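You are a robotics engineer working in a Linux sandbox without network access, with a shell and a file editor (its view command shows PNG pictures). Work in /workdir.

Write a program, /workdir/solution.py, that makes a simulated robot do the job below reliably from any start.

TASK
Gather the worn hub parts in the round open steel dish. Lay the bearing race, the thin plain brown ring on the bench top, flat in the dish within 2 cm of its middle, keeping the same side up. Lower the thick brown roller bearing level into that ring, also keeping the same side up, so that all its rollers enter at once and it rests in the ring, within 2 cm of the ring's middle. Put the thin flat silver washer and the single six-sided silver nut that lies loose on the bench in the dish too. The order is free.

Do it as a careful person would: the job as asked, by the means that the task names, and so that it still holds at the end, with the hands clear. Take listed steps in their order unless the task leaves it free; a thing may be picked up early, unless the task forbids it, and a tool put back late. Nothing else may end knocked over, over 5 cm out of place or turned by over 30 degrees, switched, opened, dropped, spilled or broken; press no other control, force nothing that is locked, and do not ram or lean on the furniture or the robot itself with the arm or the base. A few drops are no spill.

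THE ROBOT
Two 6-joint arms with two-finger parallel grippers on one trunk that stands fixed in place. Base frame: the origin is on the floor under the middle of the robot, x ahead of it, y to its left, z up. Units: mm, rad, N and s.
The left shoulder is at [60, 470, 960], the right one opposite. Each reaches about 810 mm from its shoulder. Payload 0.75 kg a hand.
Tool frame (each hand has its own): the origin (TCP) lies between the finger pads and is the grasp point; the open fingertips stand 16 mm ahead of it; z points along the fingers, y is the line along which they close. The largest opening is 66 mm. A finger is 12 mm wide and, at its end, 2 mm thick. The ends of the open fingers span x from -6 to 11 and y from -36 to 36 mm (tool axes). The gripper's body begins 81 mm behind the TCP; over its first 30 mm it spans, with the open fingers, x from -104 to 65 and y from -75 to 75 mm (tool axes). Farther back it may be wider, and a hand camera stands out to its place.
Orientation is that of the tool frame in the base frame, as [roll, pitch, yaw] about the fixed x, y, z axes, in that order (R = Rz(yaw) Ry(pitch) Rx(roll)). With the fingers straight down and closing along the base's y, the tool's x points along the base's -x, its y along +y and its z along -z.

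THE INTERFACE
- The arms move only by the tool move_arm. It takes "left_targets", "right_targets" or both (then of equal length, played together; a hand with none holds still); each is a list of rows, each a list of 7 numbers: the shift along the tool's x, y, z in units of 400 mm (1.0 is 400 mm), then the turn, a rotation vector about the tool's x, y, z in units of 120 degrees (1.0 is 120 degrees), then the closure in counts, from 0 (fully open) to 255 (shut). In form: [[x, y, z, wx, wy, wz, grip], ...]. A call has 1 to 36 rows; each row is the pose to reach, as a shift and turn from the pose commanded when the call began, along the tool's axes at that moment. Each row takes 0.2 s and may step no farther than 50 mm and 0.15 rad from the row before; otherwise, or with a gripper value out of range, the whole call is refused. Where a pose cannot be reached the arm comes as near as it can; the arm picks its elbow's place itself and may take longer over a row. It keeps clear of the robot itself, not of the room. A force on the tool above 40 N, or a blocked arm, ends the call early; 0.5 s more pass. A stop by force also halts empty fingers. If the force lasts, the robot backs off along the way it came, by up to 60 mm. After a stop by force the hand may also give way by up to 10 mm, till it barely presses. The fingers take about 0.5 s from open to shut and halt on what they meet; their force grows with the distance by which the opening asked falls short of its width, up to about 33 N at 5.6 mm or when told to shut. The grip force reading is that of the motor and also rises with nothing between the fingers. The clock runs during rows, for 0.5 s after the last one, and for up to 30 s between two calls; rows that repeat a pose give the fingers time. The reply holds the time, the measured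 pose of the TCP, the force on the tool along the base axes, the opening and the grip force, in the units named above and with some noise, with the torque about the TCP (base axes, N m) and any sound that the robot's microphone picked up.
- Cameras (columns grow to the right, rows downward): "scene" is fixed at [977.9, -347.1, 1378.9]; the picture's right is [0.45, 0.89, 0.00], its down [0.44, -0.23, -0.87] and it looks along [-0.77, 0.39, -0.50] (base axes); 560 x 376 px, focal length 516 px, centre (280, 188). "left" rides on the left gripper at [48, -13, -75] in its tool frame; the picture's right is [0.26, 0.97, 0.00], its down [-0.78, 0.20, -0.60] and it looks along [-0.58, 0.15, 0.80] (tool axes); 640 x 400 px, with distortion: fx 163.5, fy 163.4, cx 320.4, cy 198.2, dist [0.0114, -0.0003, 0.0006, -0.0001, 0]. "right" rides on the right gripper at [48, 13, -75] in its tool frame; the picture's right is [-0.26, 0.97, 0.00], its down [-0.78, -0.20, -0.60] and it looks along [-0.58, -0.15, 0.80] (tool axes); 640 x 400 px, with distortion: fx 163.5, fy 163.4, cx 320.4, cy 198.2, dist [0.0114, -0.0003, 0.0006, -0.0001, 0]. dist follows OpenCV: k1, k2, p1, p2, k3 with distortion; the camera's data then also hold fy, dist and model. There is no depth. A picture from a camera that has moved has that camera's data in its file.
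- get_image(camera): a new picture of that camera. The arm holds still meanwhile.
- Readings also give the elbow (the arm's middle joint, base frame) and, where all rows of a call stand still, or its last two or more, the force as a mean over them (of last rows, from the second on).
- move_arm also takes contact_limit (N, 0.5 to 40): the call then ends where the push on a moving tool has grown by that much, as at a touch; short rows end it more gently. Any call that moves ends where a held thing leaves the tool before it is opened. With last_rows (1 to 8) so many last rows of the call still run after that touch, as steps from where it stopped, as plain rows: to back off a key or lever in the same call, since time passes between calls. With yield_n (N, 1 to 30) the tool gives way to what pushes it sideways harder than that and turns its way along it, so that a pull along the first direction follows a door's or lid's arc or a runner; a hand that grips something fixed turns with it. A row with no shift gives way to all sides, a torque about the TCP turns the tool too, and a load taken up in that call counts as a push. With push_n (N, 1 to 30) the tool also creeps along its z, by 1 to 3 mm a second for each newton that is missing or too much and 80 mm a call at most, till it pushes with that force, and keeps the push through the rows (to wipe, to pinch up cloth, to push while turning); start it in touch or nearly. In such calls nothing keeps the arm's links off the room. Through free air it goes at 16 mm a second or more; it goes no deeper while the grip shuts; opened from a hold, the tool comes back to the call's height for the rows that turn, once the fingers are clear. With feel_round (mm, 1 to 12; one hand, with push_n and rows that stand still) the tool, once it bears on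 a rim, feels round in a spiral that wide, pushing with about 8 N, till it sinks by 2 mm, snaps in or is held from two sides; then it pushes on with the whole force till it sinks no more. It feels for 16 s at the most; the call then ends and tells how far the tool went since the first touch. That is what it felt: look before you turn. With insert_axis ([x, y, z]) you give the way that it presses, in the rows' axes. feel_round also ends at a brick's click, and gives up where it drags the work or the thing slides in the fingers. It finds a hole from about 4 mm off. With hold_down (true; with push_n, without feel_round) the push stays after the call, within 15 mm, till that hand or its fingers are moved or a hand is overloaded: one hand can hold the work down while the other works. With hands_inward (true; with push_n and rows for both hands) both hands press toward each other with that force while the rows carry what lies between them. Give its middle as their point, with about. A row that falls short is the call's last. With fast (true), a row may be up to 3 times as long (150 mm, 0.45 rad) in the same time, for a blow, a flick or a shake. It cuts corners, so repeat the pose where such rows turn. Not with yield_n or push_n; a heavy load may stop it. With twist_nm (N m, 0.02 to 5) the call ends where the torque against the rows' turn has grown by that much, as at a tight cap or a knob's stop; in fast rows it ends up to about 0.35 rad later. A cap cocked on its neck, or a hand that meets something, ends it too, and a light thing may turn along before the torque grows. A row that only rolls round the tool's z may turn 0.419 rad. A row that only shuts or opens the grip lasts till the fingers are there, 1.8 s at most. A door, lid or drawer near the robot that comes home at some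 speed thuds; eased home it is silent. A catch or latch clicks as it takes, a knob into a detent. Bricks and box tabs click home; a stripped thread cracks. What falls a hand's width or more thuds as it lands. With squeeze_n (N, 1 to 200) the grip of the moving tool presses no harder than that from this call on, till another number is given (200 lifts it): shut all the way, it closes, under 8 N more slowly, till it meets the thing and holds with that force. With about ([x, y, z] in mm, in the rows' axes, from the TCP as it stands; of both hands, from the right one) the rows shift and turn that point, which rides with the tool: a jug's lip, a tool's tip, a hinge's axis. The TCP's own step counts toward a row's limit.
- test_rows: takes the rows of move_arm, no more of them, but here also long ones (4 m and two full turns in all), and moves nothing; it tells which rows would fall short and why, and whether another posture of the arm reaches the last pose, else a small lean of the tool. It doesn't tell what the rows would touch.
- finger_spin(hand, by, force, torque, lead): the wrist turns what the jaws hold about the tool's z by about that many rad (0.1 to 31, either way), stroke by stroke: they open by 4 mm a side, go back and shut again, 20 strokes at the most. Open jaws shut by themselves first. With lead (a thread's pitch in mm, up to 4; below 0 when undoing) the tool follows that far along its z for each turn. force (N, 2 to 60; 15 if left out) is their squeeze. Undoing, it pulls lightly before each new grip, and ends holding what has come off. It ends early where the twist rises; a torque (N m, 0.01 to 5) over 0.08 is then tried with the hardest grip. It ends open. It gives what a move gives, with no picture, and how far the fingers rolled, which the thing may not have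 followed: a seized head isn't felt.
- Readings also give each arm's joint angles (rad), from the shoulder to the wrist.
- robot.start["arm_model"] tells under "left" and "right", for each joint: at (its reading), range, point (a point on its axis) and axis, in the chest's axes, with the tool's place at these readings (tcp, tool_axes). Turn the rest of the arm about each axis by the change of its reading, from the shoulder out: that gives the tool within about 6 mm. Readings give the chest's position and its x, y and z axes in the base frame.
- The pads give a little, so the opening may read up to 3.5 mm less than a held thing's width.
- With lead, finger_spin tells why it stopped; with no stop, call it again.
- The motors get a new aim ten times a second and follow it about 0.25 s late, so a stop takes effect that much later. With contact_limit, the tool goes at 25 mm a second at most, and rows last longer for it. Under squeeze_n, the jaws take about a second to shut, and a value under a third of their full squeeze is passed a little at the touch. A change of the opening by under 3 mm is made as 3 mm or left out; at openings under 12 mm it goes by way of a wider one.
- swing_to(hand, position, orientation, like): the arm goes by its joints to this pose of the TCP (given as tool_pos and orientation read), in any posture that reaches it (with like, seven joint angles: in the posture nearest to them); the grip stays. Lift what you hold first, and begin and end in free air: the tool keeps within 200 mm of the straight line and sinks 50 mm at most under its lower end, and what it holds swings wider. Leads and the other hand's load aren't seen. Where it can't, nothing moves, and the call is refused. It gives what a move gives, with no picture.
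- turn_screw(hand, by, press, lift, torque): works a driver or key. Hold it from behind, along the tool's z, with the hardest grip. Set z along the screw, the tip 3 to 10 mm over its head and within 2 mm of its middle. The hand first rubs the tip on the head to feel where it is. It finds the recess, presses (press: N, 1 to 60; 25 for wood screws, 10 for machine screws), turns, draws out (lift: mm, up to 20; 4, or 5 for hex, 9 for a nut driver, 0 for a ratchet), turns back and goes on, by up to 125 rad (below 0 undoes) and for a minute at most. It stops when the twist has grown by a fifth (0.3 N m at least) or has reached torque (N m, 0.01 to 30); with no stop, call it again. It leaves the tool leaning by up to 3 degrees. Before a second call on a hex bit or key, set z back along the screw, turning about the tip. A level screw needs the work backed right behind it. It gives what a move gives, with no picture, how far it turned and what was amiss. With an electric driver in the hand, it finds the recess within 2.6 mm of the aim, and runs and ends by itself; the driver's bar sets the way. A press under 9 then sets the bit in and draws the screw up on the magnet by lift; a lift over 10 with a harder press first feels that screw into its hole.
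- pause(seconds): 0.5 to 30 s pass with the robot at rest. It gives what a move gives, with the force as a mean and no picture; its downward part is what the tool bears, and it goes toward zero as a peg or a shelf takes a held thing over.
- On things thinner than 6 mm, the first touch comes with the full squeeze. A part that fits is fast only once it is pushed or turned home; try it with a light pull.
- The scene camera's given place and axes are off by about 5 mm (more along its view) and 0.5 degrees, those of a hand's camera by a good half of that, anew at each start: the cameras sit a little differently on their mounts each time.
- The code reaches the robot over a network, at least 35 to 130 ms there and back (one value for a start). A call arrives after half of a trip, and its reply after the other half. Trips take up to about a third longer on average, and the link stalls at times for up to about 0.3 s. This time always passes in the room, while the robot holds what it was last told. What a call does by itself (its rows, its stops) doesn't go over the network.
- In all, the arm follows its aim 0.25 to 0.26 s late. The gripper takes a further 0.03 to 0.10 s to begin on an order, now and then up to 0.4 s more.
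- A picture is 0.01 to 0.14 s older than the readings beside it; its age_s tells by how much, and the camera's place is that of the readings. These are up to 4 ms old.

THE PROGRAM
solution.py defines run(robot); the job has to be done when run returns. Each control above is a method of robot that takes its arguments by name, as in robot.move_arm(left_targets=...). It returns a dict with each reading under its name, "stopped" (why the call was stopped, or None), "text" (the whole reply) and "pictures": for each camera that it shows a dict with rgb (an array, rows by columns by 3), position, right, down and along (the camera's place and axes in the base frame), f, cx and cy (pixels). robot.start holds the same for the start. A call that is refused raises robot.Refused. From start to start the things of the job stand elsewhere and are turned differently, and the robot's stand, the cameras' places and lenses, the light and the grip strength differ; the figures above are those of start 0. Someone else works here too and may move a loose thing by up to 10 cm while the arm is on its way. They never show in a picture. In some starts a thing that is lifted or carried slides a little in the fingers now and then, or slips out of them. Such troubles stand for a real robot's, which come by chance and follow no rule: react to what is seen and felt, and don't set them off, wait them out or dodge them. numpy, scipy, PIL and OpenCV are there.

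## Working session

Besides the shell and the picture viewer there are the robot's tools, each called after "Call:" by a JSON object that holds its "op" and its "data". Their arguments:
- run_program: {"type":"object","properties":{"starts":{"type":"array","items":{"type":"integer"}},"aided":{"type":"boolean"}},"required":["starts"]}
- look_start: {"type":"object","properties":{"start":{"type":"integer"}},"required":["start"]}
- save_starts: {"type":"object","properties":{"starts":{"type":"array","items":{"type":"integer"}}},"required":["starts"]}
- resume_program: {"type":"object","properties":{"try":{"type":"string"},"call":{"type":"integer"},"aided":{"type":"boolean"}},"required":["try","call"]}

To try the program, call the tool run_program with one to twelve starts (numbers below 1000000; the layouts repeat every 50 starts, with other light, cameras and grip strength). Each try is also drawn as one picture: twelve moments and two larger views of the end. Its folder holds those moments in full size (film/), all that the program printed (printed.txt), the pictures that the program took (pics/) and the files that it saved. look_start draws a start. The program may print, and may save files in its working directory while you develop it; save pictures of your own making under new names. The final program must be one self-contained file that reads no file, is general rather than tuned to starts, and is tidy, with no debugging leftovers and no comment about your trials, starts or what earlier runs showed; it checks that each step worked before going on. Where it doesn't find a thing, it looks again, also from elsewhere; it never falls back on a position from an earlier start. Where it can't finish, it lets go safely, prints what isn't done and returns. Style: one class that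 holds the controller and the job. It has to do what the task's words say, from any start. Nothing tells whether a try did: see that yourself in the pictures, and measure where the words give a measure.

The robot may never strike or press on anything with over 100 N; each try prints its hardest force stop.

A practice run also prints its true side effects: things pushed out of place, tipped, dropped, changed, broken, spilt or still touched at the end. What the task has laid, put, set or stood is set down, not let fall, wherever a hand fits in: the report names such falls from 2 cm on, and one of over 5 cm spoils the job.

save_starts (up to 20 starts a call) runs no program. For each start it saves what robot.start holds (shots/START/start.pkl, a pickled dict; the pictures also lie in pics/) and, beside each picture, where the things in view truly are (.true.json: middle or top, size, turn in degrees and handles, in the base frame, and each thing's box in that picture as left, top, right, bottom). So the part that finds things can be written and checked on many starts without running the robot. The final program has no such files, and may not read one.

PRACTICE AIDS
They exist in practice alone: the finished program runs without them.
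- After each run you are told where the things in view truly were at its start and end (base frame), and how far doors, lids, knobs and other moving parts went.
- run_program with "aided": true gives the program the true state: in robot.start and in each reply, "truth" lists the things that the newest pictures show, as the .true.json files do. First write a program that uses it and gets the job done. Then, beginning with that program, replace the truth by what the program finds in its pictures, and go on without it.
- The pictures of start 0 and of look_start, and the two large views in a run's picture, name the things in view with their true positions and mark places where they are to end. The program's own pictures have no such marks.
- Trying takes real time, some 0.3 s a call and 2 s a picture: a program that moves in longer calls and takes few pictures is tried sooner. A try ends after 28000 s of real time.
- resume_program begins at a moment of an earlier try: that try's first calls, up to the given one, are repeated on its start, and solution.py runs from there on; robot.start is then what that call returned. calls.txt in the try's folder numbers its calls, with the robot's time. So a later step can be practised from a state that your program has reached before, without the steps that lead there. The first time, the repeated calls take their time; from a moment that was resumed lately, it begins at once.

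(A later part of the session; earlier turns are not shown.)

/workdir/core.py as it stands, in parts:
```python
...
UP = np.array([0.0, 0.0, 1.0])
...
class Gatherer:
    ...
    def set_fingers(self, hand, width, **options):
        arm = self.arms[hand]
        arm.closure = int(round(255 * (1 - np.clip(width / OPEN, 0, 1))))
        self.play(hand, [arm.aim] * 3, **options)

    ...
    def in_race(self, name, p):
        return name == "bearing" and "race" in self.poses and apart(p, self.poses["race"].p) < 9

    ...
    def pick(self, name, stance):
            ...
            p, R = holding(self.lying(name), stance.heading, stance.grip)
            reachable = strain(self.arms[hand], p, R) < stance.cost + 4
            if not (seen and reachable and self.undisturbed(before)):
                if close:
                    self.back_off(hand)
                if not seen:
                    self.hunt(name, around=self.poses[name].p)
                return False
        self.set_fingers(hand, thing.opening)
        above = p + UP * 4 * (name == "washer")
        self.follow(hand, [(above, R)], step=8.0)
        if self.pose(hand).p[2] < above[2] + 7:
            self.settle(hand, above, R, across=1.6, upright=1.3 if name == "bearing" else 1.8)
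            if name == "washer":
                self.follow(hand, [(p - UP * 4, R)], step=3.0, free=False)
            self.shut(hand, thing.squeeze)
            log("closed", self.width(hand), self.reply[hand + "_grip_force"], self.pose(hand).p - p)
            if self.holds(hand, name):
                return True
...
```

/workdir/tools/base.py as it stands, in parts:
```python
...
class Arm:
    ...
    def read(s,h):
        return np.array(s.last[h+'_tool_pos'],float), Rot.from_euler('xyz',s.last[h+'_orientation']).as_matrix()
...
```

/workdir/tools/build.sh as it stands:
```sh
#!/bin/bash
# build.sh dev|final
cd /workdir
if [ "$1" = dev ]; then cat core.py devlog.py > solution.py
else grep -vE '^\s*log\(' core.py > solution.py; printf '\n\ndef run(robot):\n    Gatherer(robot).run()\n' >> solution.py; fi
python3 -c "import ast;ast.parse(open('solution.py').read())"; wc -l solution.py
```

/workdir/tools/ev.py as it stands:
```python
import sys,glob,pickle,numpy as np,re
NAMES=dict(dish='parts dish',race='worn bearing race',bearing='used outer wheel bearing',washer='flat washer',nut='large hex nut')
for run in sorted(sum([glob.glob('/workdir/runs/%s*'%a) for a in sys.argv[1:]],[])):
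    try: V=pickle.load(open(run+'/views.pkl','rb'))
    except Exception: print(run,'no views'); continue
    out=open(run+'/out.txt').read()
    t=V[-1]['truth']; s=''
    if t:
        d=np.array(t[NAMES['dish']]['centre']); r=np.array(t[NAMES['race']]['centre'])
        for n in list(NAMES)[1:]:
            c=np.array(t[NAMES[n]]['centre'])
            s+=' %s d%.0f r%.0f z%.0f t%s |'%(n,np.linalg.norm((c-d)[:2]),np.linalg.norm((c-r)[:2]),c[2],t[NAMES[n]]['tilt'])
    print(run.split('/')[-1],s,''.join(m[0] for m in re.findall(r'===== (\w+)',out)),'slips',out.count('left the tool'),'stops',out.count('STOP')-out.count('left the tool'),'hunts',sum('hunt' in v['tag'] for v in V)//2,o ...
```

Call:
{"op": "run_program", "data": {"starts": [274,258,211], "aided": true}}

```text
start 274: the program ran to its end; ended at 218 s after 130 calls; force stops 0; side effects: none; picture: runs/040_start274/film.png
truly, at the start (base frame, mm): worn bearing race middle [336.0, 118.0, 907.0], turned -88.0 degrees; dish top [489.0, 64.0, 914.0], turned -91.0 degrees; used outer wheel bearing middle [473.0, -174.0, 908.0], turned 58.0 degrees; flat washer middle [355.0, 188.0, 901.0], turned 30.0 degrees; parts dish middle [489.0, 64.0, 921.0], turned -91.0 degrees; large hex nut middle [370.0, 0.0, 905.0], turned -90.0 degrees; hand ratchet middle [550.0, 418.0, 910.0], turned -90.0 degrees; battery pack middle [680.0, 299.0, 921.0], turned 97.0 degrees
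truly, at the end (base frame, mm): worn bearing race middle [497.0, 55.0, 921.0], turned -85.0 degrees; dish top [490.0, 65.0, 914.0], turned -92.0 degrees; used outer wheel bearing middle [497.0, 55.0, 926.0], turned 113.0 degrees; flat washer middle [460.0, 96.0, 915.0], turned 29.0 degrees; parts dish middle [490.0, 65.0, 921.0], turned -92.0 degrees; large hex nut middle [539.0, 62.0, 919.0], turned 0.0 degrees; grease brush middle [398.0, 563.0, 904.0], turned -89.0 degrees; hand ratchet middle [550.0, 418.0, 910.0], turned -90.0 degrees; short socket middle [593.0, -456.0, 917.0], turned -111.0 degrees; short socket middle [599.0, -436.0, 917.0], turned -131.0 degrees; short socket middle [604.0, -416.0, 917.0], turned -107.0 degrees; short socket middle [610.0, -395.0, 917.0], turned -139.0 degrees; short socket middle [618.0, -374.0, 918.0], turned -35.0 degrees; short socket middle [625.0, -350.0, 918.0], turned -109.0 degrees; short socket middle [633.0, -324.0, 918.0], turned -105.0 degrees; short socket middle [641.0, -296.0, 918.0], turned -103.0 degrees
truly, parts that move: hand ratchet reverse lever turns from -30 (shut) to 30 (open) degrees: -30 at the start, -30 to -30 on the way, -30 at the end; cordless ratchet trigger slides from 0 (shut) to 4 (open) mm: -0 at the start, -0 to -0 on the way, -0 at the end; hand ratchet drive square turns from 0 (shut) to 360 (open) degrees: -0 at the start, -0 to -0 on the way, -0 at the end; cordless ratchet reverse lever turns from -30 (shut) to 30 (open) degrees: -30 at the start, -30 to -30 on the way, -30 at the end
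All parts are in the dish.

start 258: the program ran to its end; ended at 211 s after 127 calls; force stops 0; side effects: none; picture: runs/040_start258/film.png
truly, at the start (base frame, mm): worn bearing race middle [336.0, 223.0, 907.0], turned -2.0 degrees; dish top [460.0, 120.0, 914.0], turned -90.0 degrees; used outer wheel bearing middle [434.0, -30.0, 908.0], turned -54.0 degrees; flat washer middle [271.0, 134.0, 901.0], turned 102.0 degrees; parts dish middle [460.0, 120.0, 921.0], turned -90.0 degrees; large hex nut middle [320.0, 50.0, 905.0], turned -90.0 degrees; short socket middle [543.0, -406.0, 917.0], turned -111.0 degrees; short socket middle [549.0, -386.0, 917.0], turned -131.0 degrees; short socket middle [554.0, -366.0, 917.0], turned -107.0 degrees; short socket middle [560.0, -345.0, 917.0], turned -139.0 degrees; short socket middle [568.0, -324.0, 918.0], turned -35.0 degrees; hand ratchet middle [500.0, 468.0, 910.0], turned -90.0 degrees; short socket middle [575.0, -300.0, 918.0], turned -109.0 degrees; small drive adapter middle [637.0, -495.0, 917.0], turned -64.0 degrees; battery pack middle [630.0, 349.0, 921.0], turned 97.0 degrees; large drive adapter middle [643.0, -474.0, 922.0], turned -62.0 degrees
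truly, at the end (base frame, mm): worn bearing race middle [470.0, 109.0, 921.0], turned -3.0 degrees; dish top [460.0, 120.0, 914.0], turned -90.0 degrees; used outer wheel bearing middle [470.0, 109.0, 927.0], turned -22.0 degrees; flat washer middle [439.0, 158.0, 915.0], turned 105.0 degrees; parts dish middle [460.0, 120.0, 921.0], turned -90.0 degrees; large hex nut middle [502.0, 144.0, 919.0], turned -3.0 degrees; hand ratchet middle [500.0, 468.0, 910.0], turned -90.0 degrees; short socket middle [543.0, -406.0, 917.0], turned -111.0 degrees; short socket middle [549.0, -386.0, 917.0], turned -131.0 degrees; short socket middle [554.0, -366.0, 917.0], turned -107.0 degrees; short socket middle [560.0, -345.0, 917.0], turned -139.0 degrees; short socket middle [568.0, -324.0, 918.0], turned -35.0 degrees; short socket middle [575.0, -300.0, 918.0], turned -109.0 degrees; cordless ratchet trigger middle [630.0, 440.0, 946.0], slid to -0.0 (shut 0.0, open 4.0); short socket middle [583.0, -274.0, 918.0], turned -105.0 degrees; battery pack middle [630.0, 349.0, 921.0], turned 97.0 degrees
truly, parts that move: cordless ratchet trigger slides from 0 (shut) to 4 (open) mm: -0 at the start, -0 to -0 on the way, -0 at the end
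All parts are in the dish.

start 211: the program ran to its end; ended at 525 s after 303 calls; force stops 0; side effects: none; picture: runs/040_start211/film.png
truly, at the start (base frame, mm): worn bearing race middle [312.0, 107.0, 907.0], turned -37.0 degrees; dish top [479.0, 66.0, 914.0], turned -80.0 degrees; used outer wheel bearing middle [392.0, -286.0, 908.0], turned -149.0 degrees; flat washer middle [356.0, -11.0, 901.0], turned 46.0 degrees; parts dish middle [479.0, 66.0, 921.0], turned -80.0 degrees; large hex nut middle [320.0, -100.0, 905.0], turned -90.0 degrees; hand ratchet middle [500.0, 318.0, 910.0], turned -90.0 degrees; hand ratchet reverse lever middle [496.0, 381.0, 919.0], turned to -30.0 degrees (shut -30.0, open 30.0); grease brush middle [349.0, 463.0, 904.0], turned -89.0 degrees; battery pack middle [630.0, 199.0, 921.0], turned 97.0 degrees; cordless ratchet trigger middle [630.0, 290.0, 946.0], slid to -0.0 (shut 0.0, open 4.0)
truly, at the end (base frame, mm): worn bearing race middle [490.0, 64.0, 921.0], turned -103.0 degrees; dish top [480.0, 66.0, 914.0], turned -81.0 degrees; used outer wheel bearing middle [490.0, 64.0, 927.0], turned -82.0 degrees; flat washer middle [450.0, 99.0, 915.0], turned 59.0 degrees; parts dish middle [480.0, 66.0, 921.0], turned -81.0 degrees; large hex nut middle [532.0, 64.0, 919.0], turned -27.0 degrees; hand ratchet reverse lever middle [496.0, 381.0, 919.0], turned to -30.0 degrees (shut -30.0, open 30.0); hand ratchet middle [500.0, 318.0, 910.0], turned -90.0 degrees; short socket middle [568.0, -474.0, 918.0], turned -35.0 degrees; short socket middle [560.0, -495.0, 917.0], turned -139.0 degrees; short socket middle [574.0, -450.0, 918.0], turned -109.0 degrees; short socket middle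 [554.0, -516.0, 917.0], turned -107.0 degrees; short socket middle [583.0, -424.0, 918.0], turned -105.0 degrees; short socket middle [591.0, -396.0, 918.0], turned -103.0 degrees; cordless ratchet reverse lever middle [626.0, 419.0, 929.0], turned to -30.0 degrees (shut -30.0, open 30.0); socket tray middle [604.0, -418.0, 919.0], turned -105.0 degrees
truly, parts that move: hand ratchet reverse lever turns from -30 (shut) to 30 (open) degrees: -30 at the start, -30 to -30 on the way, -30 at the end; cordless ratchet trigger slides from 0 (shut) to 4 (open) mm: -0 at the start, -0 to -0 on the way, -0 at the end; universal joint head turns from -28 (shut) to 28 (open) degrees: 13 at the start, 13 to 13 on the way, 13 at the end; hand ratchet drive square turns from 0 (shut) to 360 (open) degrees: -0 at the start, -0 to -0 on the way, -0 at the end; cordless ratchet reverse lever turns from -30 (shut) to 30 (open) degrees: -30 at the start, -30 to -30 on the way, -30 at the end; cordless ratchet drive square turns from 0 (shut) to 360 (open) degrees: 0 at the start, 0 to 0 on the way, 0 at the end
All parts are in the dish.
```

```bash
cd /workdir && python3 tools/ev.py 040; grep -E '=====|HUNT|STOP|down|plan|find bearing 7' runs/040_start211/out.txt | tail -90
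```

```text
040_start211  race d10 r0 z921 t0 | bearing d10 r0 z927 t3 | washer d45 r53 z915 t0 | nut d52 r42 z919 t0 | wwwnrrrrbbbbbbb slips 6 stops 0 hunts 11 All parts are in the dish.
040_start258  race d15 r0 z921 t0 | bearing d15 r0 z927 t1 | washer d43 r58 z915 t0 | nut d48 r47 z919 t0 | wnrbb slips 0 stops 0 hunts 0 All parts are in the dish.
040_start274  race d12 r0 z921 t0 | bearing d12 r0 z926 t0 | washer d43 r55 z915 t0 | nut d49 r43 z919 t0 | wnrbb slips 0 stops 0 hunts 0 All parts are in the dish.
       ===== washer 1 False
       plan washer 6.04 ('left', array([13.,  6.]), '0.3 4.8')
   STOP 26 move_arm stopped in row 4 (left hand): the held thing left the tool; the commanded pose is now the measured one
   HUNT washer [361.9  -2.9 900. ] 0 TRUE [362.0, -2.0, 901.0] 0 [900.0, 902.0]
       ===== washer 2 False
       plan washer 5.46 ('left', array([6., 6.]), '0.6 4.8')
       ===== washer 3 False
       plan washer 5.04 ('left', array([6., 6.]), '0.2 4.8')
       down [ 2.1 -0.4  1.2]
       ===== nut 1 False
       plan nut 9.93 ('left', array([33., 33.]), '0.9 9.1')
       down [ 1.3 -1.  -1.4]
       ===== race 1 False
       plan race 4.23 ('left', array([20., 20.]), '0.5 3.7')
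   STOP 94 move_arm stopped in row 5 (left hand): the held thing left the tool; the commanded pose is now the measured one
   HUNT race [314.1 113.1 900. ] 0 TRUE [314.0, 113.0, 907.0] 0 [900.0, 914.0]
       ===== race 2 False
       plan race 4.50 ('left', array([20., 20.]), '0.5 4.0')
   STOP 110 move_arm stopped in row 5 (left hand): the held thing left the tool; the commanded pose is now the measured one
   HUNT race [317.6 114.4 900. ] 0 TRUE [318.0, 115.0, 907.0] 0 [900.0, 914.0]
       ===== race 3 False
       plan race 4.45 ('left', array([20., 20.]), '0.5 3.9')
   STOP 127 move_arm stopped in row 7 (left hand): the held thing left the tool; the commanded pose is now the measured one
   HUNT race [380.9 126.9 900. ] 0 TRUE [381.0, 128.0, 907.0] 0 [900.0, 914.0]
       ===== race 4 False
       plan race 4.74 ('left', array([20., 20.]), '0.5 4.2')
       down [ 1.3 -2.9  0.5]
       ===== bearing 1 False
       plan bearing 3.43 ('right', array([39., 39.]), '2.2 1.2')
       find bearing 7 0.76 [ 391.9 -287.8  900. ] 0.00
       find bearing 7 0.86 [ 391.6 -287.8  900. ] 0.00
   STOP 165 move_arm stopped in row 6 (right hand): the held thing left the tool; the commanded pose is now the measured one
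   HUNT bearing [ 392.6 -280.1  900. ] 0 TRUE [393.0, -278.0, 908.0] 0 [900.0, 917.0]
       ===== bearing 2 False
       plan bearing 3.39 ('right', array([39., 39.]), '2.2 1.1')
       find bearing 7 0.76 [ 392.8 -280.1  900. ] 0.00
       find bearing 7 0.86 [ 392.5 -280.1  900. ] 0.00
       down [0.4 1.7 1.7]
       find bearing 7 0.78 [480.8  58.1 918.4] 1.70
       ===== bearing 3 False
       plan bearing 1.41 ('left', array([27., 27.]), '0.7 0.7')
       find bearing 7 0.73 [481.1  57.5 917.5] 0.00
       find bearing 7 0.81 [480.9  57.4 917.5] 0.00
   HUNT bearing [480.9  56.8 917.5] 0 TRUE [481.0, 58.0, 926.0] 0 [918.0, 935.0]
       ===== bearing 4 False
       plan bearing 1.69 ('left', array([20., 20.]), '0.9 0.8')
       find bearing 7 0.74 [480.5  56.9 917.5] 0.00
       find bearing 7 0.84 [480.5  56.8 917.5] 0.00
   HUNT bearing [483.4  55.6 917.5] 0 TRUE [483.0, 57.0, 926.0] 0 [918.0, 935.0]
       ===== bearing 5 False
       plan bearing 2.86 ('left', array([39., 39.]), '1.4 1.4')
       find bearing 7 0.79 [483.4  55.4 917.5] 0.00
       find bearing 7 0.79 [483.5  55.5 917.5] 0.00
   STOP 242 move_arm stopped in row 4 (left hand): the held thing left the tool; the commanded pose is now the measured one
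   HUNT bearing [483.8  56.5 917.5] 0 TRUE [484.0, 57.0, 927.0] 4 [915.0, 938.0]
       ===== bearing 6 False
       plan bearing 2.86 ('left', array([39., 39.]), '1.4 1.4')
       find bearing 7 0.66 [485.   54.8 917.6] 4.87
       find bearing 7 0.79 [484.   55.3 918.7] 4.50
   HUNT bearing [483.9  60.1 921.4] 18 TRUE [485.0, 63.0, 929.0] 18 [911.0, 947.0]
       ===== bearing 7 False
       plan bearing 13.59 ('left', array([39., 39.]), '12.1 1.4')
       find bearing 7 0.75 [484.1  59.7 921.4] 18.15
       find bearing 7 0.77 [484.1  59.6 921.6] 18.75
       down [ 0.4 -0.6  2.9]
       find bearing 7 0.75 [490.   62.3 917.9] 3.42
```

```bash
cd /workdir && awk '/===== bearing 3/,/===== bearing 7/' runs/040_start211/out.txt | grep -v 'find ' | cut -c1-150; grep closed runs/040_start2{58,74}/out.txt
```

```text
       ===== bearing 3 False
       plan bearing 1.41 ('left', array([27., 27.]), '0.7 0.7')
  199 t333 r to [ 330. -400. 1100.] err [ 1.2 -0.7 -2.3] [-0.2 -0.3 -0.1] el 1.79 F [12  4  7] w 66.0 0.2
  200 t337 l to [ 464.3   73.3 1033.8] err [ 0.6  0.3 -3.4] [ 0.1  0.7 -0. ] el 1.04 F [-14  14  -7] w 66.0 0.0
  201 look l sup 758 shift [-1.3 -2.8  1. ] twist [-0.3 -0.   0.1] cpu 0.8
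  202 t340 l to [479.9  58.6 974.4] err [-2.4 -0.8 -2.1] [ 0.1  0.7 -0.2] el 1.19 F [ 3 -3  7] w 66.0 0.1
  203 t341 l nu [479.9  58.6 974.4] err [ 3.1 -1.6  0.9] [-0.5 -0.1  0.1] el 1.18 F [-15  14  -3] w 66.0 0.1
  204 t342 l nu [479.9  58.6 974.4] err [1.7 0.8 0.1] [0.6 0.1 0.1] el 1.18 F [-13  14  -5] w 66.0 0.1
  205 look l sup 398 shift [-1.4 -2.7  0.8] twist [-0.3 -0.1  0.1] cpu 0.6
  207 t345 l to [479.7  58.6 946.4] err [-1.  -0.2 -3.5] [ 0.2  0.5 -0.1] el 1.26 F [ 5 -4  7] w 66.0 0.0
  208 t346 l nu [479.7  58.6 946.4] err [-0.1 -1.7  0.9] [ 0.3  0.2 -0.1] el 1.24 F [-14  14  -3] w 66.0 0.0
  209 t347 l nu [479.7  58.6 946.4] err [-0.6 -0.7 -0.9] [ 0.   0.7 -0.1] el 1.24 F [ 2 -2  4] w 66.0 0.0
       closed 63.20 31.60 [-0.7 -0.5 -1.8]
  213 t353 l to [ 460.3   77.1 1044.8] err [ 2.8  1.5 -2.5] [-0.   0.2  0.2] el 1.13 F [ 0 -1 -7] w 66.0 0.1
  215 t356 l to [ 432.3   87.1 1040. ] err [ 0.7  0.9 -1. ] [ 0.1  0.2 -0.1] el 1.07 F [-13  16  -8] w 66.0 0.0
  216 look l sup 1457 shift [-1.5 -2.7  0.9] twist [-0.3 -0.1  0.1] cpu 1.1
  217 t360 l to [ 450.3  105.5 1040. ] err [ 0.1 -0.3 -0.1] [ 0.1 -0.  -0.1] el 1.05 F [-16  11  -9] w 66.0 0.0
  218 look l sup 1063 shift [-1.6 -2.5  0.9] twist [-0.3 -0.   0.1] cpu 1.0
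   HUNT bearing [480.9  56.8 917.5] 0 TRUE [481.0, 58.0, 926.0] 0 [918.0, 935.0]
       ===== bearing 4 False
       plan bearing 1.69 ('left', array([20., 20.]), '0.9 0.8')
  219 t364 l to [ 461.3   65.7 1032.7] err [-0.8  1.1 -0.1] [-0.1  0.1 -0. ] el 0.92 F [-12  14  -6] w 66.0 0.1
  220 look l sup 1094 shift [-1.7 -3.   0.7] twist [-0.3 -0.1  0.1] cpu 1.0
  221 t367 l to [479.6  57.3 974.3] err [-1.2  0.4 -3.1] [0.2 0.4 0.1] el 0.97 F [-1  1  4] w 66.0 0.2
  222 look l sup 519 shift [-1.2 -3.   0.4] twist [-0.3 -0.   0.1] cpu 0.8
  224 t371 l to [479.6  57.2 946.3] err [ 0.5 -0.4 -0.2] [-0.1 -0.1  0.1] el 1.05 F [ 4 -3  6] w 66.0 0.1
       closed 63.20 32.80 [-0.2 -0.6 -1.4]
  228 t378 l to [ 460.7   64.7 1047.4] err [-0.7 -0.4 -0.5] [-0.2  0.2  0.1] el 0.84 F [ 0  0 -9] w 66.0 0.1
  230 t380 l to [ 431.9   86.5 1040. ] err [-0.7  1.2 -1.3] [ 0.2  0.3 -0.2] el 1.07 F [ 18 -18   8] w 66.0 0.0
  231 look l sup 1427 shift [-1.2 -2.9  0.6] twist [-0.3  0.   0.1] cpu 1.1
  232 t384 l to [ 450.   104.9 1040. ] err [ 1.9 -0.5  0.7] [ 0.  -0.1  0. ] el 1.04 F [-18  13  -9] w 66.0 0.1
  233 look l sup 1034 shift [-1.3 -2.7  0.8] twist [-0.3 -0.1  0.1] cpu 1.0
   HUNT bearing [483.4  55.6 917.5] 0 TRUE [483.0, 57.0, 926.0] 0 [918.0, 935.0]
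       ===== bearing 5 False
       plan bearing 2.86 ('left', array([39., 39.]), '1.4 1.4')
  234 t388 l to [ 445.8   72.6 1022.7] err [0.1 0.3 0.6] [-0.2 -0.1  0. ] el 1.46 F [ 2 -2  6] w 66.0 0.1
  235 look l sup 1014 shift [-1.3 -2.7  0.2] twist [-0.3 -0.   0.1] cpu 1.1
  236 t392 l to [480.2  56.9 974.1] err [-0.9 -0.4  0.7] [-0.1 -0.   0.1] el 1.39 F [-12  13   0] w 66.0 0.2
  237 look l sup 421 shift [-1.  -2.8 -0.1] twist [-0.3  0.   0.1] cpu 0.8
  239 t395 l to [480.3  56.9 946.1] err [-0.3  0.8  0.1] [-0.1  0.2 -0. ] el 1.45 F [ 2 -2  6] w 66.0 0.0
       closed 55.60 32.00 [0.3 0.7 0.5]
   STOP 242 move_arm stopped in row 4 (left hand): the held thing left the tool; the commanded pose is now the measured one
  242 t400 l to [480.6  57.6 989.6] err [ 1.  -1.4  0.4] [-0.2 -0.   0.2] el 1.35 F [ 3 -2  2] w 0.0 25.2
  244 t404 l to [ 447.    72.1 1050.3] err [ 0.7  1.1 -6.8] [ 0.3  0.6 -0.1] el 1.40 F [ 9 -9 -2] w 66.0 0.2
  246 t406 l to [ 432.9   86.2 1040. ] err [ 0.  -0.2 -1.6] [0.1 0.3 0.1] el 1.06 F [-13  13  -6] w 66.0 0.1
  247 look l sup 1462 shift [-1.2 -2.7  0.4] twist [-0.3 -0.1  0.1] cpu 1.1
  248 t410 l to [ 451.1  104.7 1040. ] err [ 0.6 -0.3 -1.1] [0.2 0.1 0. ] el 1.05 F [-18  13  -8] w 66.0 0.1
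  249 look l sup 1022 shift [-1.3 -2.6  0.5] twist [-0.3  0.   0.1] cpu 1.0
   HUNT bearing [483.8  56.5 917.5] 0 TRUE [484.0, 57.0, 927.0] 4 [915.0, 938.0]
       ===== bearing 6 False
       plan bearing 2.86 ('left', array([39., 39.]), '1.4 1.4')
  250 t414 l to [ 446.1   73.5 1022.7] err [-0.9  1.3 -2.5] [ 0.3  0.2 -0.3] el 1.47 F [ 1 -1  6] w 66.0 0.1
  251 look l sup 949 shift [-1.2 -2.6 -0.2] twist [-0.3 -0.   0.1] cpu 1.0
  252 t418 l to [479.5  60.5 973.7] err [ 0.5  0.9 -1.3] [-0.  -0.  -0.2] el 1.50 F [-4  4  2] w 66.0 0.1
  253 look l sup 376 shift [-0.9 -2.5  0.1] twist [-0.4 -0.1  0.1] cpu 0.8
  255 t421 l to [480.   58.8 947. ] err [-0.1 -0.6  0.6] [-0.  -0.5  0.1] el 1.52 F [ 2 -2  6] w 66.0 0.0
       closed 58.80 31.80 [-0.6 -0.4 -0.7]
  258 t430 l to [479.4  58.5 989.6] err [-2.6 -0.4  2.5] [-0.1  0.2 -0. ] el 1.45 F [ 1 -1 -9] w 0.0 25.0
  260 t434 l to [ 441.4   77.6 1052.3] err [-0.4 -0.3 -1.4] [-0.2  0.1 -0.1] el 1.50 F [ 12 -14   1] w 66.0 0.0
  262 t437 l to [ 429.2   88.1 1040. ] err [ 0.2 -0.2 -0.3] [-0.1 -0.2  0.1] el 1.08 F [-14  15  -9] w 66.0 0.0
  263 look l sup 1484 shift [-1.  -3.   0.2] twist [-0.3 -0.1  0.1] cpu 1.2
  264 t441 l to [ 447.   106.1 1040. ] err [-0.6 -1.1  0.2] [ 0.1  0.  -0. ] el 1.06 F [-17  12  -9] w 66.0 0.1
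  265 look l sup 1076 shift [-0.9 -2.6  0.3] twist [-0.3 -0.   0.1] cpu 1.1
  266 t451 l to [ 432.6   94.5 1040. ] err [ 1.4 -0.2  0.4] [-0.1  0.1 -0.3] el 1.08 F [-14  16 -10] w 66.0 0.0
  267 look l sup 1449 shift [-1.1 -2.7  0.1] twist [-0.3 -0.   0.1] cpu 1.2
  268 t455 l to [ 449.8  112.4 1040. ] err [ 0.8  0.1 -0.7] [-0.   0.   0.1] el 1.07 F [-16  13  -8] w 66.0 0.0
  269 look l sup 999 shift [-0.9 -2.9  0.2] twist [-0.3  0.   0.1] cpu 1.1
  270 t460 l to [ 330.  400. 1100.] err [-0.8 -3.7 -2.7] [ 0.6 -0.1  0.2] el 1.78 F [12 -4  5] w 66.0 0.1
  271 t464 r to [ 445.4   -9.  1040. ] err [ 3.1  1.1 -2.2] [0.2 0.2 0.1] el 0.78 F [-21 -22 -11] w 66.0 0.0
  272 look r sup 721 shift [ 3.1 -0.6 -0.5] twist [-0.1  0.   0.1] cpu 0.8
  273 t467 r to [ 416.2   14.  1040. ] err [1.  1.2 0.5] [0.4 0.2 0.1] el 0.78 F [-15 -26 -12] w 66.0 0.0
  274 look r sup 1785 shift [ 3.1 -0.7 -0.6] twist [-0.1 -0.   0.1] cpu 1.1
   HUNT bearing [483.9  60.1 921.4] 18 TRUE [485.0, 63.0, 929.0] 18 [911.0, 947.0]
       ===== bearing 7 False
runs/040_start258/out.txt:       closed 24.70 8.30 [ 0.1 -1.2 -0.5]
runs/040_start258/out.txt:       closed 20.50 32.90 [ 0.2 -0.9 -0.1]
runs/040_start258/out.txt:       closed 6.20 32.30 [-0.6 -0.4  0.3]
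runs/040_start258/out.txt:       closed 55.00 33.20 [-0.   1.1 -1.6]
runs/040_start258/out.txt:       closed 55.00 32.80 [ 0.6  0.4 -1.1]
runs/040_start274/out.txt:       closed 24.60 10.00 [ 0.7 -1.  -0.2]
runs/040_start274/out.txt:       closed 17.90 32.80 [-0.2 -0.1  0.3]
runs/040_start274/out.txt:       closed 6.40 32.80 [-1.   1.1 -1.4]
runs/040_start274/out.txt:       closed 55.20 33.30 [ 0.3  1.  -0.5]
runs/040_start274/out.txt:       closed 55.40 32.90 [-0.5 -1.1  0.2]
```

```bash
cd /workdir && tail -11 solution.py > tools/inj_reseat.py && python3 - <<'E'
s=open('core.py').read()
s=s.replace('''        self.set_fingers(hand, thing.opening)
        above = p + UP * 4 * (name == "washer")
''','''        narrower_than_race = 4.5 * self.in_race(name, self.poses[name].p)
        self.set_fingers(hand, thing.opening - narrower_than_race)
        above = p + UP * 4 * (name == "washer")
''')
open('core.py','w').write(s)
E
tools/build.sh dev; cat tools/inj_reseat.py >> solution.py; tail -12 solution.py
```

```text
1357 solution.py
    return q
    return q

_confirm = Gatherer.confirm
_N = [0]
def confirm(self, name, hand):
    r = _confirm(self, name, hand)
    if name == 'bearing' and r and _N[0] == 0:
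        _N[0] = 1
        p, R = self.poses[name]; self.poses[name] = Pose(p + UP, turn([0.06, 0.05, 0]))
    return r
Gatherer.confirm = confirm
```

Call:
{"op": "run_program", "data": {"starts": [211,253,255,266,262,269], "aided": true}}

```text
start 211: the program ran to its end; ended at 221 s after 137 calls; force stops 0; side effects: none; picture: runs/041_start211/film.png
truly, at the start (base frame, mm): worn bearing race middle [312.0, 107.0, 907.0], turned -37.0 degrees; dish top [479.0, 66.0, 914.0], turned -80.0 degrees; used outer wheel bearing middle [392.0, -286.0, 908.0], turned -149.0 degrees; flat washer middle [356.0, -11.0, 901.0], turned 46.0 degrees; parts dish middle [479.0, 66.0, 921.0], turned -80.0 degrees; large hex nut middle [320.0, -100.0, 905.0], turned -90.0 degrees; hand ratchet middle [500.0, 318.0, 910.0], turned -90.0 degrees; hand ratchet reverse lever middle [496.0, 381.0, 919.0], turned to -30.0 degrees (shut -30.0, open 30.0); grease brush middle [349.0, 463.0, 904.0], turned -89.0 degrees; battery pack middle [630.0, 199.0, 921.0], turned 97.0 degrees; cordless ratchet trigger middle [630.0, 290.0, 946.0], slid to -0.0 (shut 0.0, open 4.0)
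truly, at the end (base frame, mm): worn bearing race middle [485.0, 57.0, 921.0], turned -31.0 degrees; dish top [480.0, 66.0, 914.0], turned -80.0 degrees; used outer wheel bearing middle [485.0, 57.0, 926.0], turned -77.0 degrees; flat washer middle [448.0, 98.0, 915.0], turned 61.0 degrees; parts dish middle [480.0, 66.0, 921.0], turned -80.0 degrees; large hex nut middle [531.0, 66.0, 919.0], turned -3.0 degrees; hand ratchet reverse lever middle [496.0, 381.0, 919.0], turned to -30.0 degrees (shut -30.0, open 30.0); hand ratchet middle [500.0, 318.0, 910.0], turned -90.0 degrees; short socket middle [568.0, -474.0, 918.0], turned -35.0 degrees; short socket middle [560.0, -495.0, 917.0], turned -139.0 degrees; short socket middle [574.0, -450.0, 918.0], turned -109.0 degrees; short socket middle [554.0, -516.0, 917.0], turned -107.0 degrees; short socket middle [583.0, -424.0, 918.0], turned -105.0 degrees; short socket middle [591.0, -396.0, 918.0], turned -103.0 degrees; cordless ratchet reverse lever middle [626.0, 419.0, 929.0], turned to -30.0 degrees (shut -30.0, open 30.0); socket tray middle [604.0, -418.0, 919.0], turned -105.0 degrees
truly, parts that move: hand ratchet reverse lever turns from -30 (shut) to 30 (open) degrees: -30 at the start, -30 to -30 on the way, -30 at the end; cordless ratchet trigger slides from 0 (shut) to 4 (open) mm: -0 at the start, -0 to -0 on the way, -0 at the end; universal joint head turns from -28 (shut) to 28 (open) degrees: 13 at the start, 13 to 13 on the way, 13 at the end; hand ratchet drive square turns from 0 (shut) to 360 (open) degrees: -0 at the start, -0 to -0 on the way, -0 at the end; cordless ratchet reverse lever turns from -30 (shut) to 30 (open) degrees: -30 at the start, -30 to -30 on the way, -30 at the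 end; cordless ratchet drive square turns from 0 (shut) to 360 (open) degrees: 0 at the start, 0 to 0 on the way, 0 at the end
All parts are in the dish.

start 253: the program ran to its end; ended at 213 s after 124 calls; force stops 0; side effects: none; picture: runs/041_start253/film.png
truly, at the start (base frame, mm): worn bearing race middle [414.0, 53.0, 907.0], turned 3.0 degrees; dish top [478.0, -98.0, 914.0], turned 17.0 degrees; used outer wheel bearing middle [378.0, -250.0, 908.0], turned 122.0 degrees; flat washer middle [279.0, -129.0, 901.0], turned 150.0 degrees; parts dish middle [478.0, -98.0, 921.0], turned 17.0 degrees; large hex nut middle [320.0, -150.0, 905.0], turned -90.0 degrees; grease brush middle [349.0, 413.0, 904.0], turned -89.0 degrees; red shop rag middle [380.0, 579.0, 903.0], its own corners [[261.0, 694.0, 901.0], [266.0, 467.0, 901.0], [499.0, 468.0, 901.0], [500.0, 694.0, 901.0]], 97% lying open; hand ratchet drive square middle [500.0, 360.0, 921.0], turned to -0.0 degrees (shut 0.0, open 360.0); hand ratchet reverse lever middle [496.0, 331.0, 919.0], turned to -30.0 degrees (shut -30.0, open 30.0); hub dust cap middle [560.0, 580.0, 920.0], turned -90.0 degrees; cordless ratchet drive square middle [630.0, 400.0, 931.0], turned to 0.0 degrees (shut 0.0, open 360.0); hand ratchet middle [500.0, 268.0, 910.0], turned -90.0 degrees; cordless ratchet reverse lever middle [626.0, 369.0, 929.0], turned to -30.0 degrees (shut -30.0, open 30.0); hub dust cap middle [580.0, 670.0, 920.0], turned -90.0 degrees; cordless ratchet middle [630.0, 289.0, 921.0], turned 100.0 degrees
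truly, at the end (base frame, mm): worn bearing race middle [482.0, -84.0, 921.0], turned -8.0 degrees; dish top [478.0, -98.0, 914.0], turned 17.0 degrees; used outer wheel bearing middle [482.0, -84.0, 926.0], turned 127.0 degrees; flat washer middle [460.0, -132.0, 915.0], turned 165.0 degrees; parts dish middle [478.0, -98.0, 921.0], turned 17.0 degrees; large hex nut middle [438.0, -98.0, 919.0], turned -116.0 degrees; grease brush middle [349.0, 413.0, 904.0], turned -89.0 degrees; hand ratchet drive square middle [500.0, 360.0, 921.0], turned to -0.0 degrees (shut 0.0, open 360.0); hand ratchet reverse lever middle [496.0, 331.0, 919.0], turned to -30.0 degrees (shut -30.0, open 30.0); red shop rag middle [380.0, 579.0, 903.0], its own corners [[261.0, 694.0, 901.0], [266.0, 467.0, 901.0], [499.0, 468.0, 901.0], [500.0, 694.0, 901.0]], 97% lying open; hand ratchet middle [500.0, 268.0, 910.0], turned -90.0 degrees; short socket middle [583.0, -474.0, 918.0], turned -105.0 degrees; short socket middle [574.0, -500.0, 918.0], turned -109.0 degrees; short socket middle [591.0, -446.0, 918.0], turned -103.0 degrees; short socket middle [568.0, -524.0, 918.0], turned -35.0 degrees; socket tray middle [604.0, -468.0, 919.0], turned -105.0 degrees
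truly, parts that move: hand ratchet drive square turns from 0 (shut) to 360 (open) degrees: -0 at the start, -0 to -0 on the way, -0 at the end; hand ratchet reverse lever turns from -30 (shut) to 30 (open) degrees: -30 at the start, -30 to -30 on the way, -30 at the end; cordless ratchet drive square turns from 0 (shut) to 360 (open) degrees: 0 at the start, 0 to 0 on the way, 0 at the end; cordless ratchet reverse lever turns from -30 (shut) to 30 (open) degrees: -30 at the start, -30 to -30 on the way, -30 at the end; cordless ratchet trigger slides from 0 (shut) to 4 (open) mm: -0 at the start, -0 to -0 on the way, -0 at the end
All parts are in the dish.

start 255: the program ran to its end; ended at 220 s after 130 calls; force stops 0; side effects: none; picture: runs/041_start255/film.png
truly, at the start (base frame, mm): worn bearing race middle [468.0, 108.0, 907.0], turned -123.0 degrees; dish top [457.0, -48.0, 914.0], turned 83.0 degrees; used outer wheel bearing middle [355.0, -248.0, 908.0], turned 155.0 degrees; flat washer middle [316.0, 82.0, 901.0], turned 87.0 degrees; parts dish middle [457.0, -48.0, 921.0], turned 83.0 degrees; large hex nut middle [320.0, -100.0, 905.0], turned -90.0 degrees; hand ratchet middle [500.0, 318.0, 910.0], turned -90.0 degrees; short socket middle [591.0, -396.0, 918.0], turned -103.0 degrees; deep socket middle [669.0, -280.0, 935.0], turned 45.0 degrees; deep socket middle [664.0, -300.0, 935.0], turned 15.0 degrees; deep socket middle [658.0, -321.0, 935.0], turned 95.0 degrees; battery pack middle [630.0, 199.0, 921.0], turned 97.0 degrees; short socket middle [583.0, -424.0, 918.0], turned -105.0 degrees; deep socket middle [652.0, -342.0, 935.0], turned 25.0 degrees; deep socket middle [644.0, -364.0, 935.0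], turned 65.0 degrees; deep socket middle [636.0, -388.0, 935.0], turned -83.0 degrees
truly, at the end (base frame, mm): worn bearing race middle [460.0, -58.0, 921.0], turned -178.0 degrees; dish top [457.0, -48.0, 914.0], turned 84.0 degrees; used outer wheel bearing middle [460.0, -57.0, 926.0], turned 164.0 degrees; flat washer middle [490.0, -14.0, 915.0], turned 61.0 degrees; parts dish middle [457.0, -48.0, 921.0], turned 84.0 degrees; large hex nut middle [447.0, -4.0, 919.0], turned -30.0 degrees; hand ratchet middle [500.0, 318.0, 910.0], turned -90.0 degrees; short socket middle [568.0, -474.0, 918.0], turned -35.0 degrees; short socket middle [560.0, -495.0, 917.0], turned -139.0 degrees; short socket middle [574.0, -450.0, 918.0], turned -109.0 degrees; short socket middle [554.0, -516.0, 917.0], turned -107.0 degrees; short socket middle [583.0, -424.0, 918.0], turned -105.0 degrees; short socket middle [591.0, -396.0, 918.0], turned -103.0 degrees; socket tray middle [604.0, -418.0, 919.0], turned -105.0 degrees; deep socket middle [618.0, -442.0, 935.0], turned -85.0 degrees; deep socket middle [628.0, -415.0, 935.0], turned -113.0 degrees
truly, parts that move: cordless ratchet trigger slides from 0 (shut) to 4 (open) mm: -0 at the start, -0 to -0 on the way, -0 at the end; hand ratchet drive square turns from 0 (shut) to 360 (open) degrees: -0 at the start, -0 to -0 on the way, -0 at the end; hand ratchet reverse lever turns from -30 (shut) to 30 (open) degrees: -30 at the start, -30 to -30 on the way, -30 at the end; cordless ratchet reverse lever turns from -30 (shut) to 30 (open) degrees: -30 at the start, -30 to -30 on the way, -30 at the end; cordless ratchet drive square turns from 0 (shut) to 360 (open) degrees: 0 at the start, 0 to 0 on the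 way, 0 at the end; universal joint head turns from -28 (shut) to 28 (open) degrees: 13 at the start, 13 to 13 on the way, 13 at the end
All parts are in the dish.

start 266: the program ran to its end; ended at 209 s after 129 calls; force stops 0; side effects: none; picture: runs/041_start266/film.png
truly, at the start (base frame, mm): worn bearing race middle [484.0, 259.0, 907.0], turned 130.0 degrees; dish top [524.0, 51.0, 914.0], turned -95.0 degrees; used outer wheel bearing middle [461.0, -169.0, 908.0], turned 45.0 degrees; flat washer middle [400.0, 174.0, 901.0], turned -172.0 degrees; parts dish middle [524.0, 51.0, 921.0], turned -95.0 degrees; large hex nut middle [420.0, 50.0, 905.0], turned -90.0 degrees
truly, at the end (base frame, mm): worn bearing race middle [529.0, 57.0, 921.0], turned 118.0 degrees; dish top [524.0, 51.0, 914.0], turned -95.0 degrees; used outer wheel bearing middle [529.0, 57.0, 927.0], turned 96.0 degrees; flat washer middle [559.0, 17.0, 915.0], turned -177.0 degrees; parts dish middle [524.0, 51.0, 921.0], turned -95.0 degrees; large hex nut middle [527.0, 5.0, 919.0], turned -145.0 degrees; grease brush middle [449.0, 613.0, 904.0], turned -89.0 degrees; hand ratchet middle [600.0, 468.0, 910.0], turned -90.0 degrees; hand ratchet drive square middle [600.0, 560.0, 921.0], turned to -0.0 degrees (shut 0.0, open 360.0); short socket middle [643.0, -406.0, 917.0], turned -111.0 degrees; short socket middle [649.0, -386.0, 917.0], turned -131.0 degrees; short socket middle [654.0, -366.0, 917.0], turned -107.0 degrees; short socket middle [660.0, -345.0, 917.0], turned -139.0 degrees; short socket middle [668.0, -324.0, 918.0], turned -35.0 degrees; short socket middle [674.0, -300.0, 918.0], turned -109.0 degrees; short socket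 middle [683.0, -274.0, 918.0], turned -105.0 degrees
truly, parts that move: cordless ratchet trigger slides from 0 (shut) to 4 (open) mm: -0 at the start, -0 to -0 on the way, -0 at the end; hand ratchet reverse lever turns from -30 (shut) to 30 (open) degrees: -30 at the start, -30 to -30 on the way, -30 at the end; hand ratchet drive square turns from 0 (shut) to 360 (open) degrees: -0 at the start, -0 to -0 on the way, -0 at the end; universal joint head turns from -28 (shut) to 28 (open) degrees: 13 at the start, 13 to 13 on the way, 13 at the end; cordless ratchet reverse lever turns from -30 (shut) to 30 (open) degrees: -30 at the start, -30 to -30 on the way, -30 at the end
All parts are in the dish.

start 262: the program ran to its end; ended at 208 s after 132 calls; force stops 0; side effects: none; picture: runs/041_start262/film.png
truly, at the start (base frame, mm): worn bearing race middle [342.0, 2.0, 907.0], turned -123.0 degrees; dish top [506.0, -90.0, 914.0], turned 14.0 degrees; used outer wheel bearing middle [421.0, -364.0, 908.0], turned 60.0 degrees; flat washer middle [340.0, -82.0, 901.0], turned -84.0 degrees; parts dish middle [506.0, -90.0, 921.0], turned 14.0 degrees; large hex nut middle [370.0, -150.0, 905.0], turned -90.0 degrees; hand ratchet middle [550.0, 268.0, 910.0], turned -90.0 degrees; grease brush middle [398.0, 413.0, 904.0], turned -89.0 degrees; battery pack middle [680.0, 149.0, 921.0], turned 97.0 degrees
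truly, at the end (base frame, mm): worn bearing race middle [516.0, -75.0, 921.0], turned -145.0 degrees; dish top [506.0, -90.0, 914.0], turned 14.0 degrees; used outer wheel bearing middle [516.0, -75.0, 926.0], turned 83.0 degrees; flat washer middle [485.0, -127.0, 915.0], turned -76.0 degrees; parts dish middle [506.0, -90.0, 921.0], turned 14.0 degrees; large hex nut middle [463.0, -89.0, 919.0], turned -118.0 degrees; grease brush middle [398.0, 413.0, 904.0], turned -89.0 degrees; red shop rag middle [430.0, 579.0, 903.0], its own corners [[311.0, 694.0, 901.0], [316.0, 467.0, 901.0], [549.0, 468.0, 901.0], [550.0, 694.0, 901.0]], 97% lying open; hand ratchet drive square middle [550.0, 360.0, 921.0], turned to -0.0 degrees (shut 0.0, open 360.0); hand ratchet reverse lever middle [546.0, 331.0, 919.0], turned to -30.0 degrees (shut -30.0, open 30.0); hand ratchet middle [550.0, 268.0, 910.0], turned -90.0 degrees; short socket middle [625.0, -500.0, 918.0], turned -109.0 degrees; short socket middle [633.0, -474.0, 918.0], turned -105.0 degrees; short socket middle [618.0, -524.0, 918.0], turned -35.0 degrees; short socket middle [641.0, -446.0, 918.0], turned -103.0 degrees; hub dust cap middle [610.0, 580.0, 920.0], turned -90.0 degrees
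truly, parts that move: hand ratchet reverse lever turns from -30 (shut) to 30 (open) degrees: -30 at the start, -30 to -30 on the way, -30 at the end; hand ratchet drive square turns from 0 (shut) to 360 (open) degrees: -0 at the start, -0 to -0 on the way, -0 at the end; cordless ratchet trigger slides from 0 (shut) to 4 (open) mm: -0 at the start, -0 to -0 on the way, -0 at the end; cordless ratchet reverse lever turns from -30 (shut) to 30 (open) degrees: -30 at the start, -30 to -30 on the way, -30 at the end; cordless ratchet drive square turns from 0 (shut) to 360 (open) degrees: 0 at the start, 0 to 0 on the way, 0 at the end
All parts are in the dish.

start 269: the program ran to its end; ended at 312 s after 206 calls; force stops 0; side effects: none; picture: runs/041_start269/film.png
truly, at the start (base frame, mm): worn bearing race middle [521.0, 55.0, 907.0], turned -95.0 degrees; dish top [481.0, -83.0, 914.0], turned 176.0 degrees; used outer wheel bearing middle [469.0, -324.0, 908.0], turned 18.0 degrees; flat washer middle [354.0, 27.0, 901.0], turned -87.0 degrees; parts dish middle [481.0, -83.0, 921.0], turned 176.0 degrees; large hex nut middle [370.0, -150.0, 905.0], turned -90.0 degrees; grease brush middle [398.0, 413.0, 904.0], turned -89.0 degrees; red shop rag middle [430.0, 579.0, 903.0], its own corners [[311.0, 694.0, 901.0], [316.0, 467.0, 901.0], [549.0, 468.0, 901.0], [550.0, 694.0, 901.0]], 97% lying open; hand ratchet drive square middle [550.0, 360.0, 921.0], turned to -0.0 degrees (shut 0.0, open 360.0); hub dust cap middle [610.0, 580.0, 920.0], turned -90.0 degrees; hand ratchet middle [550.0, 268.0, 910.0], turned -90.0 degrees; cordless ratchet drive square middle [680.0, 400.0, 931.0], turned to 0.0 degrees (shut 0.0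, open 360.0); hub dust cap middle [630.0, 670.0, 920.0], turned -90.0 degrees; cordless ratchet middle [680.0, 289.0, 921.0], turned 100.0 degrees; cordless ratchet trigger middle [680.0, 240.0, 946.0], slid to -0.0 (shut 0.0, open 4.0)
truly, at the end (base frame, mm): worn bearing race middle [495.0, -76.0, 921.0], turned -123.0 degrees; dish top [481.0, -83.0, 914.0], turned 176.0 degrees; used outer wheel bearing middle [495.0, -76.0, 926.0], turned 42.0 degrees; flat washer middle [459.0, -121.0, 915.0], turned -74.0 degrees; parts dish middle [481.0, -83.0, 921.0], turned 176.0 degrees; large hex nut middle [439.0, -83.0, 919.0], turned -114.0 degrees; grease brush middle [398.0, 413.0, 904.0], turned -89.0 degrees; red shop rag middle [430.0, 579.0, 903.0], its own corners [[311.0, 694.0, 901.0], [316.0, 467.0, 901.0], [549.0, 468.0, 901.0], [550.0, 694.0, 901.0]], 97% lying open; hand ratchet drive square middle [550.0, 360.0, 921.0], turned to -0.0 degrees (shut 0.0, open 360.0); hand ratchet reverse lever middle [546.0, 331.0, 919.0], turned to -30.0 degrees (shut -30.0, open 30.0); hand ratchet middle [550.0, 268.0, 910.0], turned -90.0 degrees; short socket middle [625.0, -500.0, 918.0], turned -109.0 degrees; short socket middle [633.0, -474.0, 918.0], turned -105.0 degrees; short socket middle [618.0, -524.0, 918.0], turned -35.0 degrees; short socket middle [641.0, -446.0, 918.0], turned -103.0 degrees; hub dust cap middle [610.0, 580.0, 920.0], turned -90.0 degrees
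truly, parts that move: hand ratchet drive square turns from 0 (shut) to 360 (open) degrees: -0 at the start, -0 to -0 on the way, -0 at the end; cordless ratchet drive square turns from 0 (shut) to 360 (open) degrees: 0 at the start, 0 to 0 on the way, 0 at the end; cordless ratchet trigger slides from 0 (shut) to 4 (open) mm: -0 at the start, -0 to -0 on the way, -0 at the end; hand ratchet reverse lever turns from -30 (shut) to 30 (open) degrees: -30 at the start, -30 to -30 on the way, -30 at the end; cordless ratchet reverse lever turns from -30 (shut) to 30 (open) degrees: -30 at the start, -30 to -30 on the way, -30 at the end
All parts are in the dish.
```

```bash
cd /workdir && python3 tools/ev.py 041; for d in runs/041*; do echo $d; grep closed $d/out.txt | tail -3; done; awk '/===== bearing 1/,0' runs/041_start262/out.txt | grep -E 'find (race|dish) 7|down|=====|before'
```

```text
041_start211  race d10 r0 z921 t0 | bearing d10 r0 z926 t1 | washer d45 r55 z915 t0 | nut d51 r47 z919 t0 | wnrbbb slips 0 stops 0 hunts 0 All parts are in the dish.
041_start253  race d15 r0 z921 t0 | bearing d15 r0 z926 t1 | washer d38 r53 z915 t0 | nut d40 r46 z919 t0 | wnrbb slips 0 stops 0 hunts 0 All parts are in the dish.
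041_start255  race d10 r0 z921 t0 | bearing d9 r1 z926 t2 | washer d47 r53 z915 t0 | nut d45 r56 z919 t0 | wnrbb slips 0 stops 0 hunts 0 All parts are in the dish.
041_start262  race d18 r0 z921 t0 | bearing d18 r0 z926 t1 | washer d43 r61 z915 t0 | nut d43 r55 z919 t0 | wnrbb slips 0 stops 0 hunts 0 All parts are in the dish.
041_start266  race d8 r0 z921 t0 | bearing d8 r0 z927 t1 | washer d49 r50 z915 t0 | nut d46 r52 z919 t0 | wnrbb slips 0 stops 0 hunts 0 All parts are in the dish.
041_start269  race d16 r0 z921 t0 | bearing d16 r0 z926 t1 | washer d44 r58 z915 t0 | nut d42 r56 z919 t0 | wnrbbbrb slips 0 stops 0 hunts 0 All parts are in the dish.
runs/041_start211
       closed 6.40 32.10 [-0.2  0.4  0.1]
       closed 55.60 31.80 [-0.2  0.  -0.5]
       closed 56.00 32.30 [ 2.  -0.1  0.9]
runs/041_start253
       closed 5.80 32.50 [-0.4 -0.8 -1.3]
       closed 56.00 33.20 [ 1.  -0.3 -1.1]
       closed 55.60 32.50 [-1.  -1.3  1. ]
runs/041_start255
       closed 5.70 33.10 [0.7 0.2 0.2]
       closed 55.10 33.10 [ 0.1  0.2 -0.8]
       closed 55.10 33.00 [ 0.2 -0.6  0.2]
runs/041_start262
       closed 5.60 32.90 [1.2 0.9 1.1]
       closed 55.20 32.60 [-0.3 -0.4 -0.2]
       closed 55.20 32.50 [ 0.6  0.  -0.3]
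runs/041_start266
       closed 5.90 24.40 [-0.3  0.1 -0.5]
       closed 55.60 24.10 [ 0.6  0.  -0.3]
       closed 55.30 24.30 [ 0.9 -1.6  0.2]
runs/041_start269
       closed 55.00 32.00 [-0.2 -0.8 -1.4]
       closed 6.50 32.20 [ 0.2 -1.3 -0.5]
       closed 55.00 31.40 [ 0.3  0.1 -1. ]
       ===== bearing 1 False
       find dish 7 0.14 [502.9 -91.7 900. ] 0.00
       find dish 7 0.02 [512.6 -82.5 900. ] 0.00
       find dish 7 0.72 [505.3 -89.8 900. ] 0.00
       find race 7 0.72 [511.6 -80.4 914. ] 0.00
       find dish 7 0.78 [505.7 -89.4 900. ] 0.00
       find race 7 0.60 [511.1 -80.6 914. ] 0.00
       before [1.1 1.3 0.3]
       down [ 1.7  1.9 -0.3]
       find dish 7 1.04 [505.3 -89.9 900. ] 0.00
       find race 7 0.73 [511.7 -75.7 914. ] 0.00
       ===== bearing 2 False
       find dish 7 0.93 [505.3 -89.8 900. ] 0.00
       find race 7 0.68 [511.6 -75.6 914. ] 0.00
       find dish 7 0.79 [505.8 -89.2 900. ] 0.00
       find race 7 0.58 [511.7 -75.7 914. ] 0.00
       find dish 7 0.70 [504.7 -89.8 900. ] 0.00
       find race 7 0.72 [511.9 -76.1 914. ] 0.00
       find dish 7 0.75 [506.2 -89.1 900. ] 0.00
       find race 7 0.64 [511.6 -76.3 914. ] 0.00
       before [1.9 1.  0.5]
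       down [2.6 1.6 0.4]
       find dish 7 1.00 [505.3 -89.6 900. ] 0.00
       find race 7 0.71 [515.4 -74.5 914. ] 0.00
```

```bash
cd /workdir && cp core.py tools/core_v9.py && tools/build.sh final && grep -n 'log(' solution.py | grep -v np.log; awk 'length>100' solution.py; (python3 -m pyflakes solution.py 2>&1 || true) | head; python3 - <<'E'
import ast,re
src=open('/workdir/solution.py').read()
t=ast.parse(src)
names=[]
for n in ast.walk(t):
    if isinstance(n,ast.FunctionDef): names.append(n.name)
for n in t.body:
    if isinstance(n,ast.Assign):
        for x in ast.walk(n.targets[0]):
            if isinstance(x,ast.Name): names.append(x.id)
    if isinstance(n,(ast.Import,ast.ImportFrom)):
        names+= [a.asname or a.name for a in n.names]
print([n for n in names if len(re.findall(r'\b'+n+r'\b',src))<2])
# unused locals
for f in ast.walk(t):
    if isinstance(f,ast.FunctionDef):
        st={x.id for x in ast.walk(f) if isinstance(x,ast.Name) and isinstance(x.ctx,ast.Store)}|{a.arg for a in f.args.args}
        ld={x.id for x in ast.walk(f) if isinstance(x,ast.Name) and isinstance(x.ctx,ast.Load)}
        u=st-ld-{'_','self'}
        if u: print(f.name,u)
E
grep -n 'print\|open(\|truth\|start ' solution.py; tail -22 solution.py
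```

```text
1271 solution.py
python3.13: No module named pyflakes
['__init__']
park {'R', 'p'}
550:        start = self.robot.start
602:        arm, start = self.arms[hand], self.angles(hand)
603:        lag = goal = start - arm.aim
610:            goal = np.where(way > 0, np.minimum(start - arm.aim, lags[0]),
611:                            np.where(way < 0, np.maximum(start - arm.aim, lags[1]), goal))
1260:            print("The robot refused a move:", refusal)
1267:        print("Not in place: " + ", ".join(missing) if missing else "All parts are in the dish.")
            if name in self.poses:
                self.move("bearing" if aside else name, aside)
            elif not self.hunt(name):
                tries[name] += 5

    def run(self):
        try:
            if self.survey():
                self.gather()
        except self.robot.Refused as refusal:
            print("The robot refused a move:", refusal)
            if self.active:
                self.let_go(self.active, 0)
                self.back_off(self.active)
        if self.active:
            self.park(self.active)
        missing = self.missing()
        print("Not in place: " + ", ".join(missing) if missing else "All parts are in the dish.")


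def run(robot):
    Gatherer(robot).run()
```

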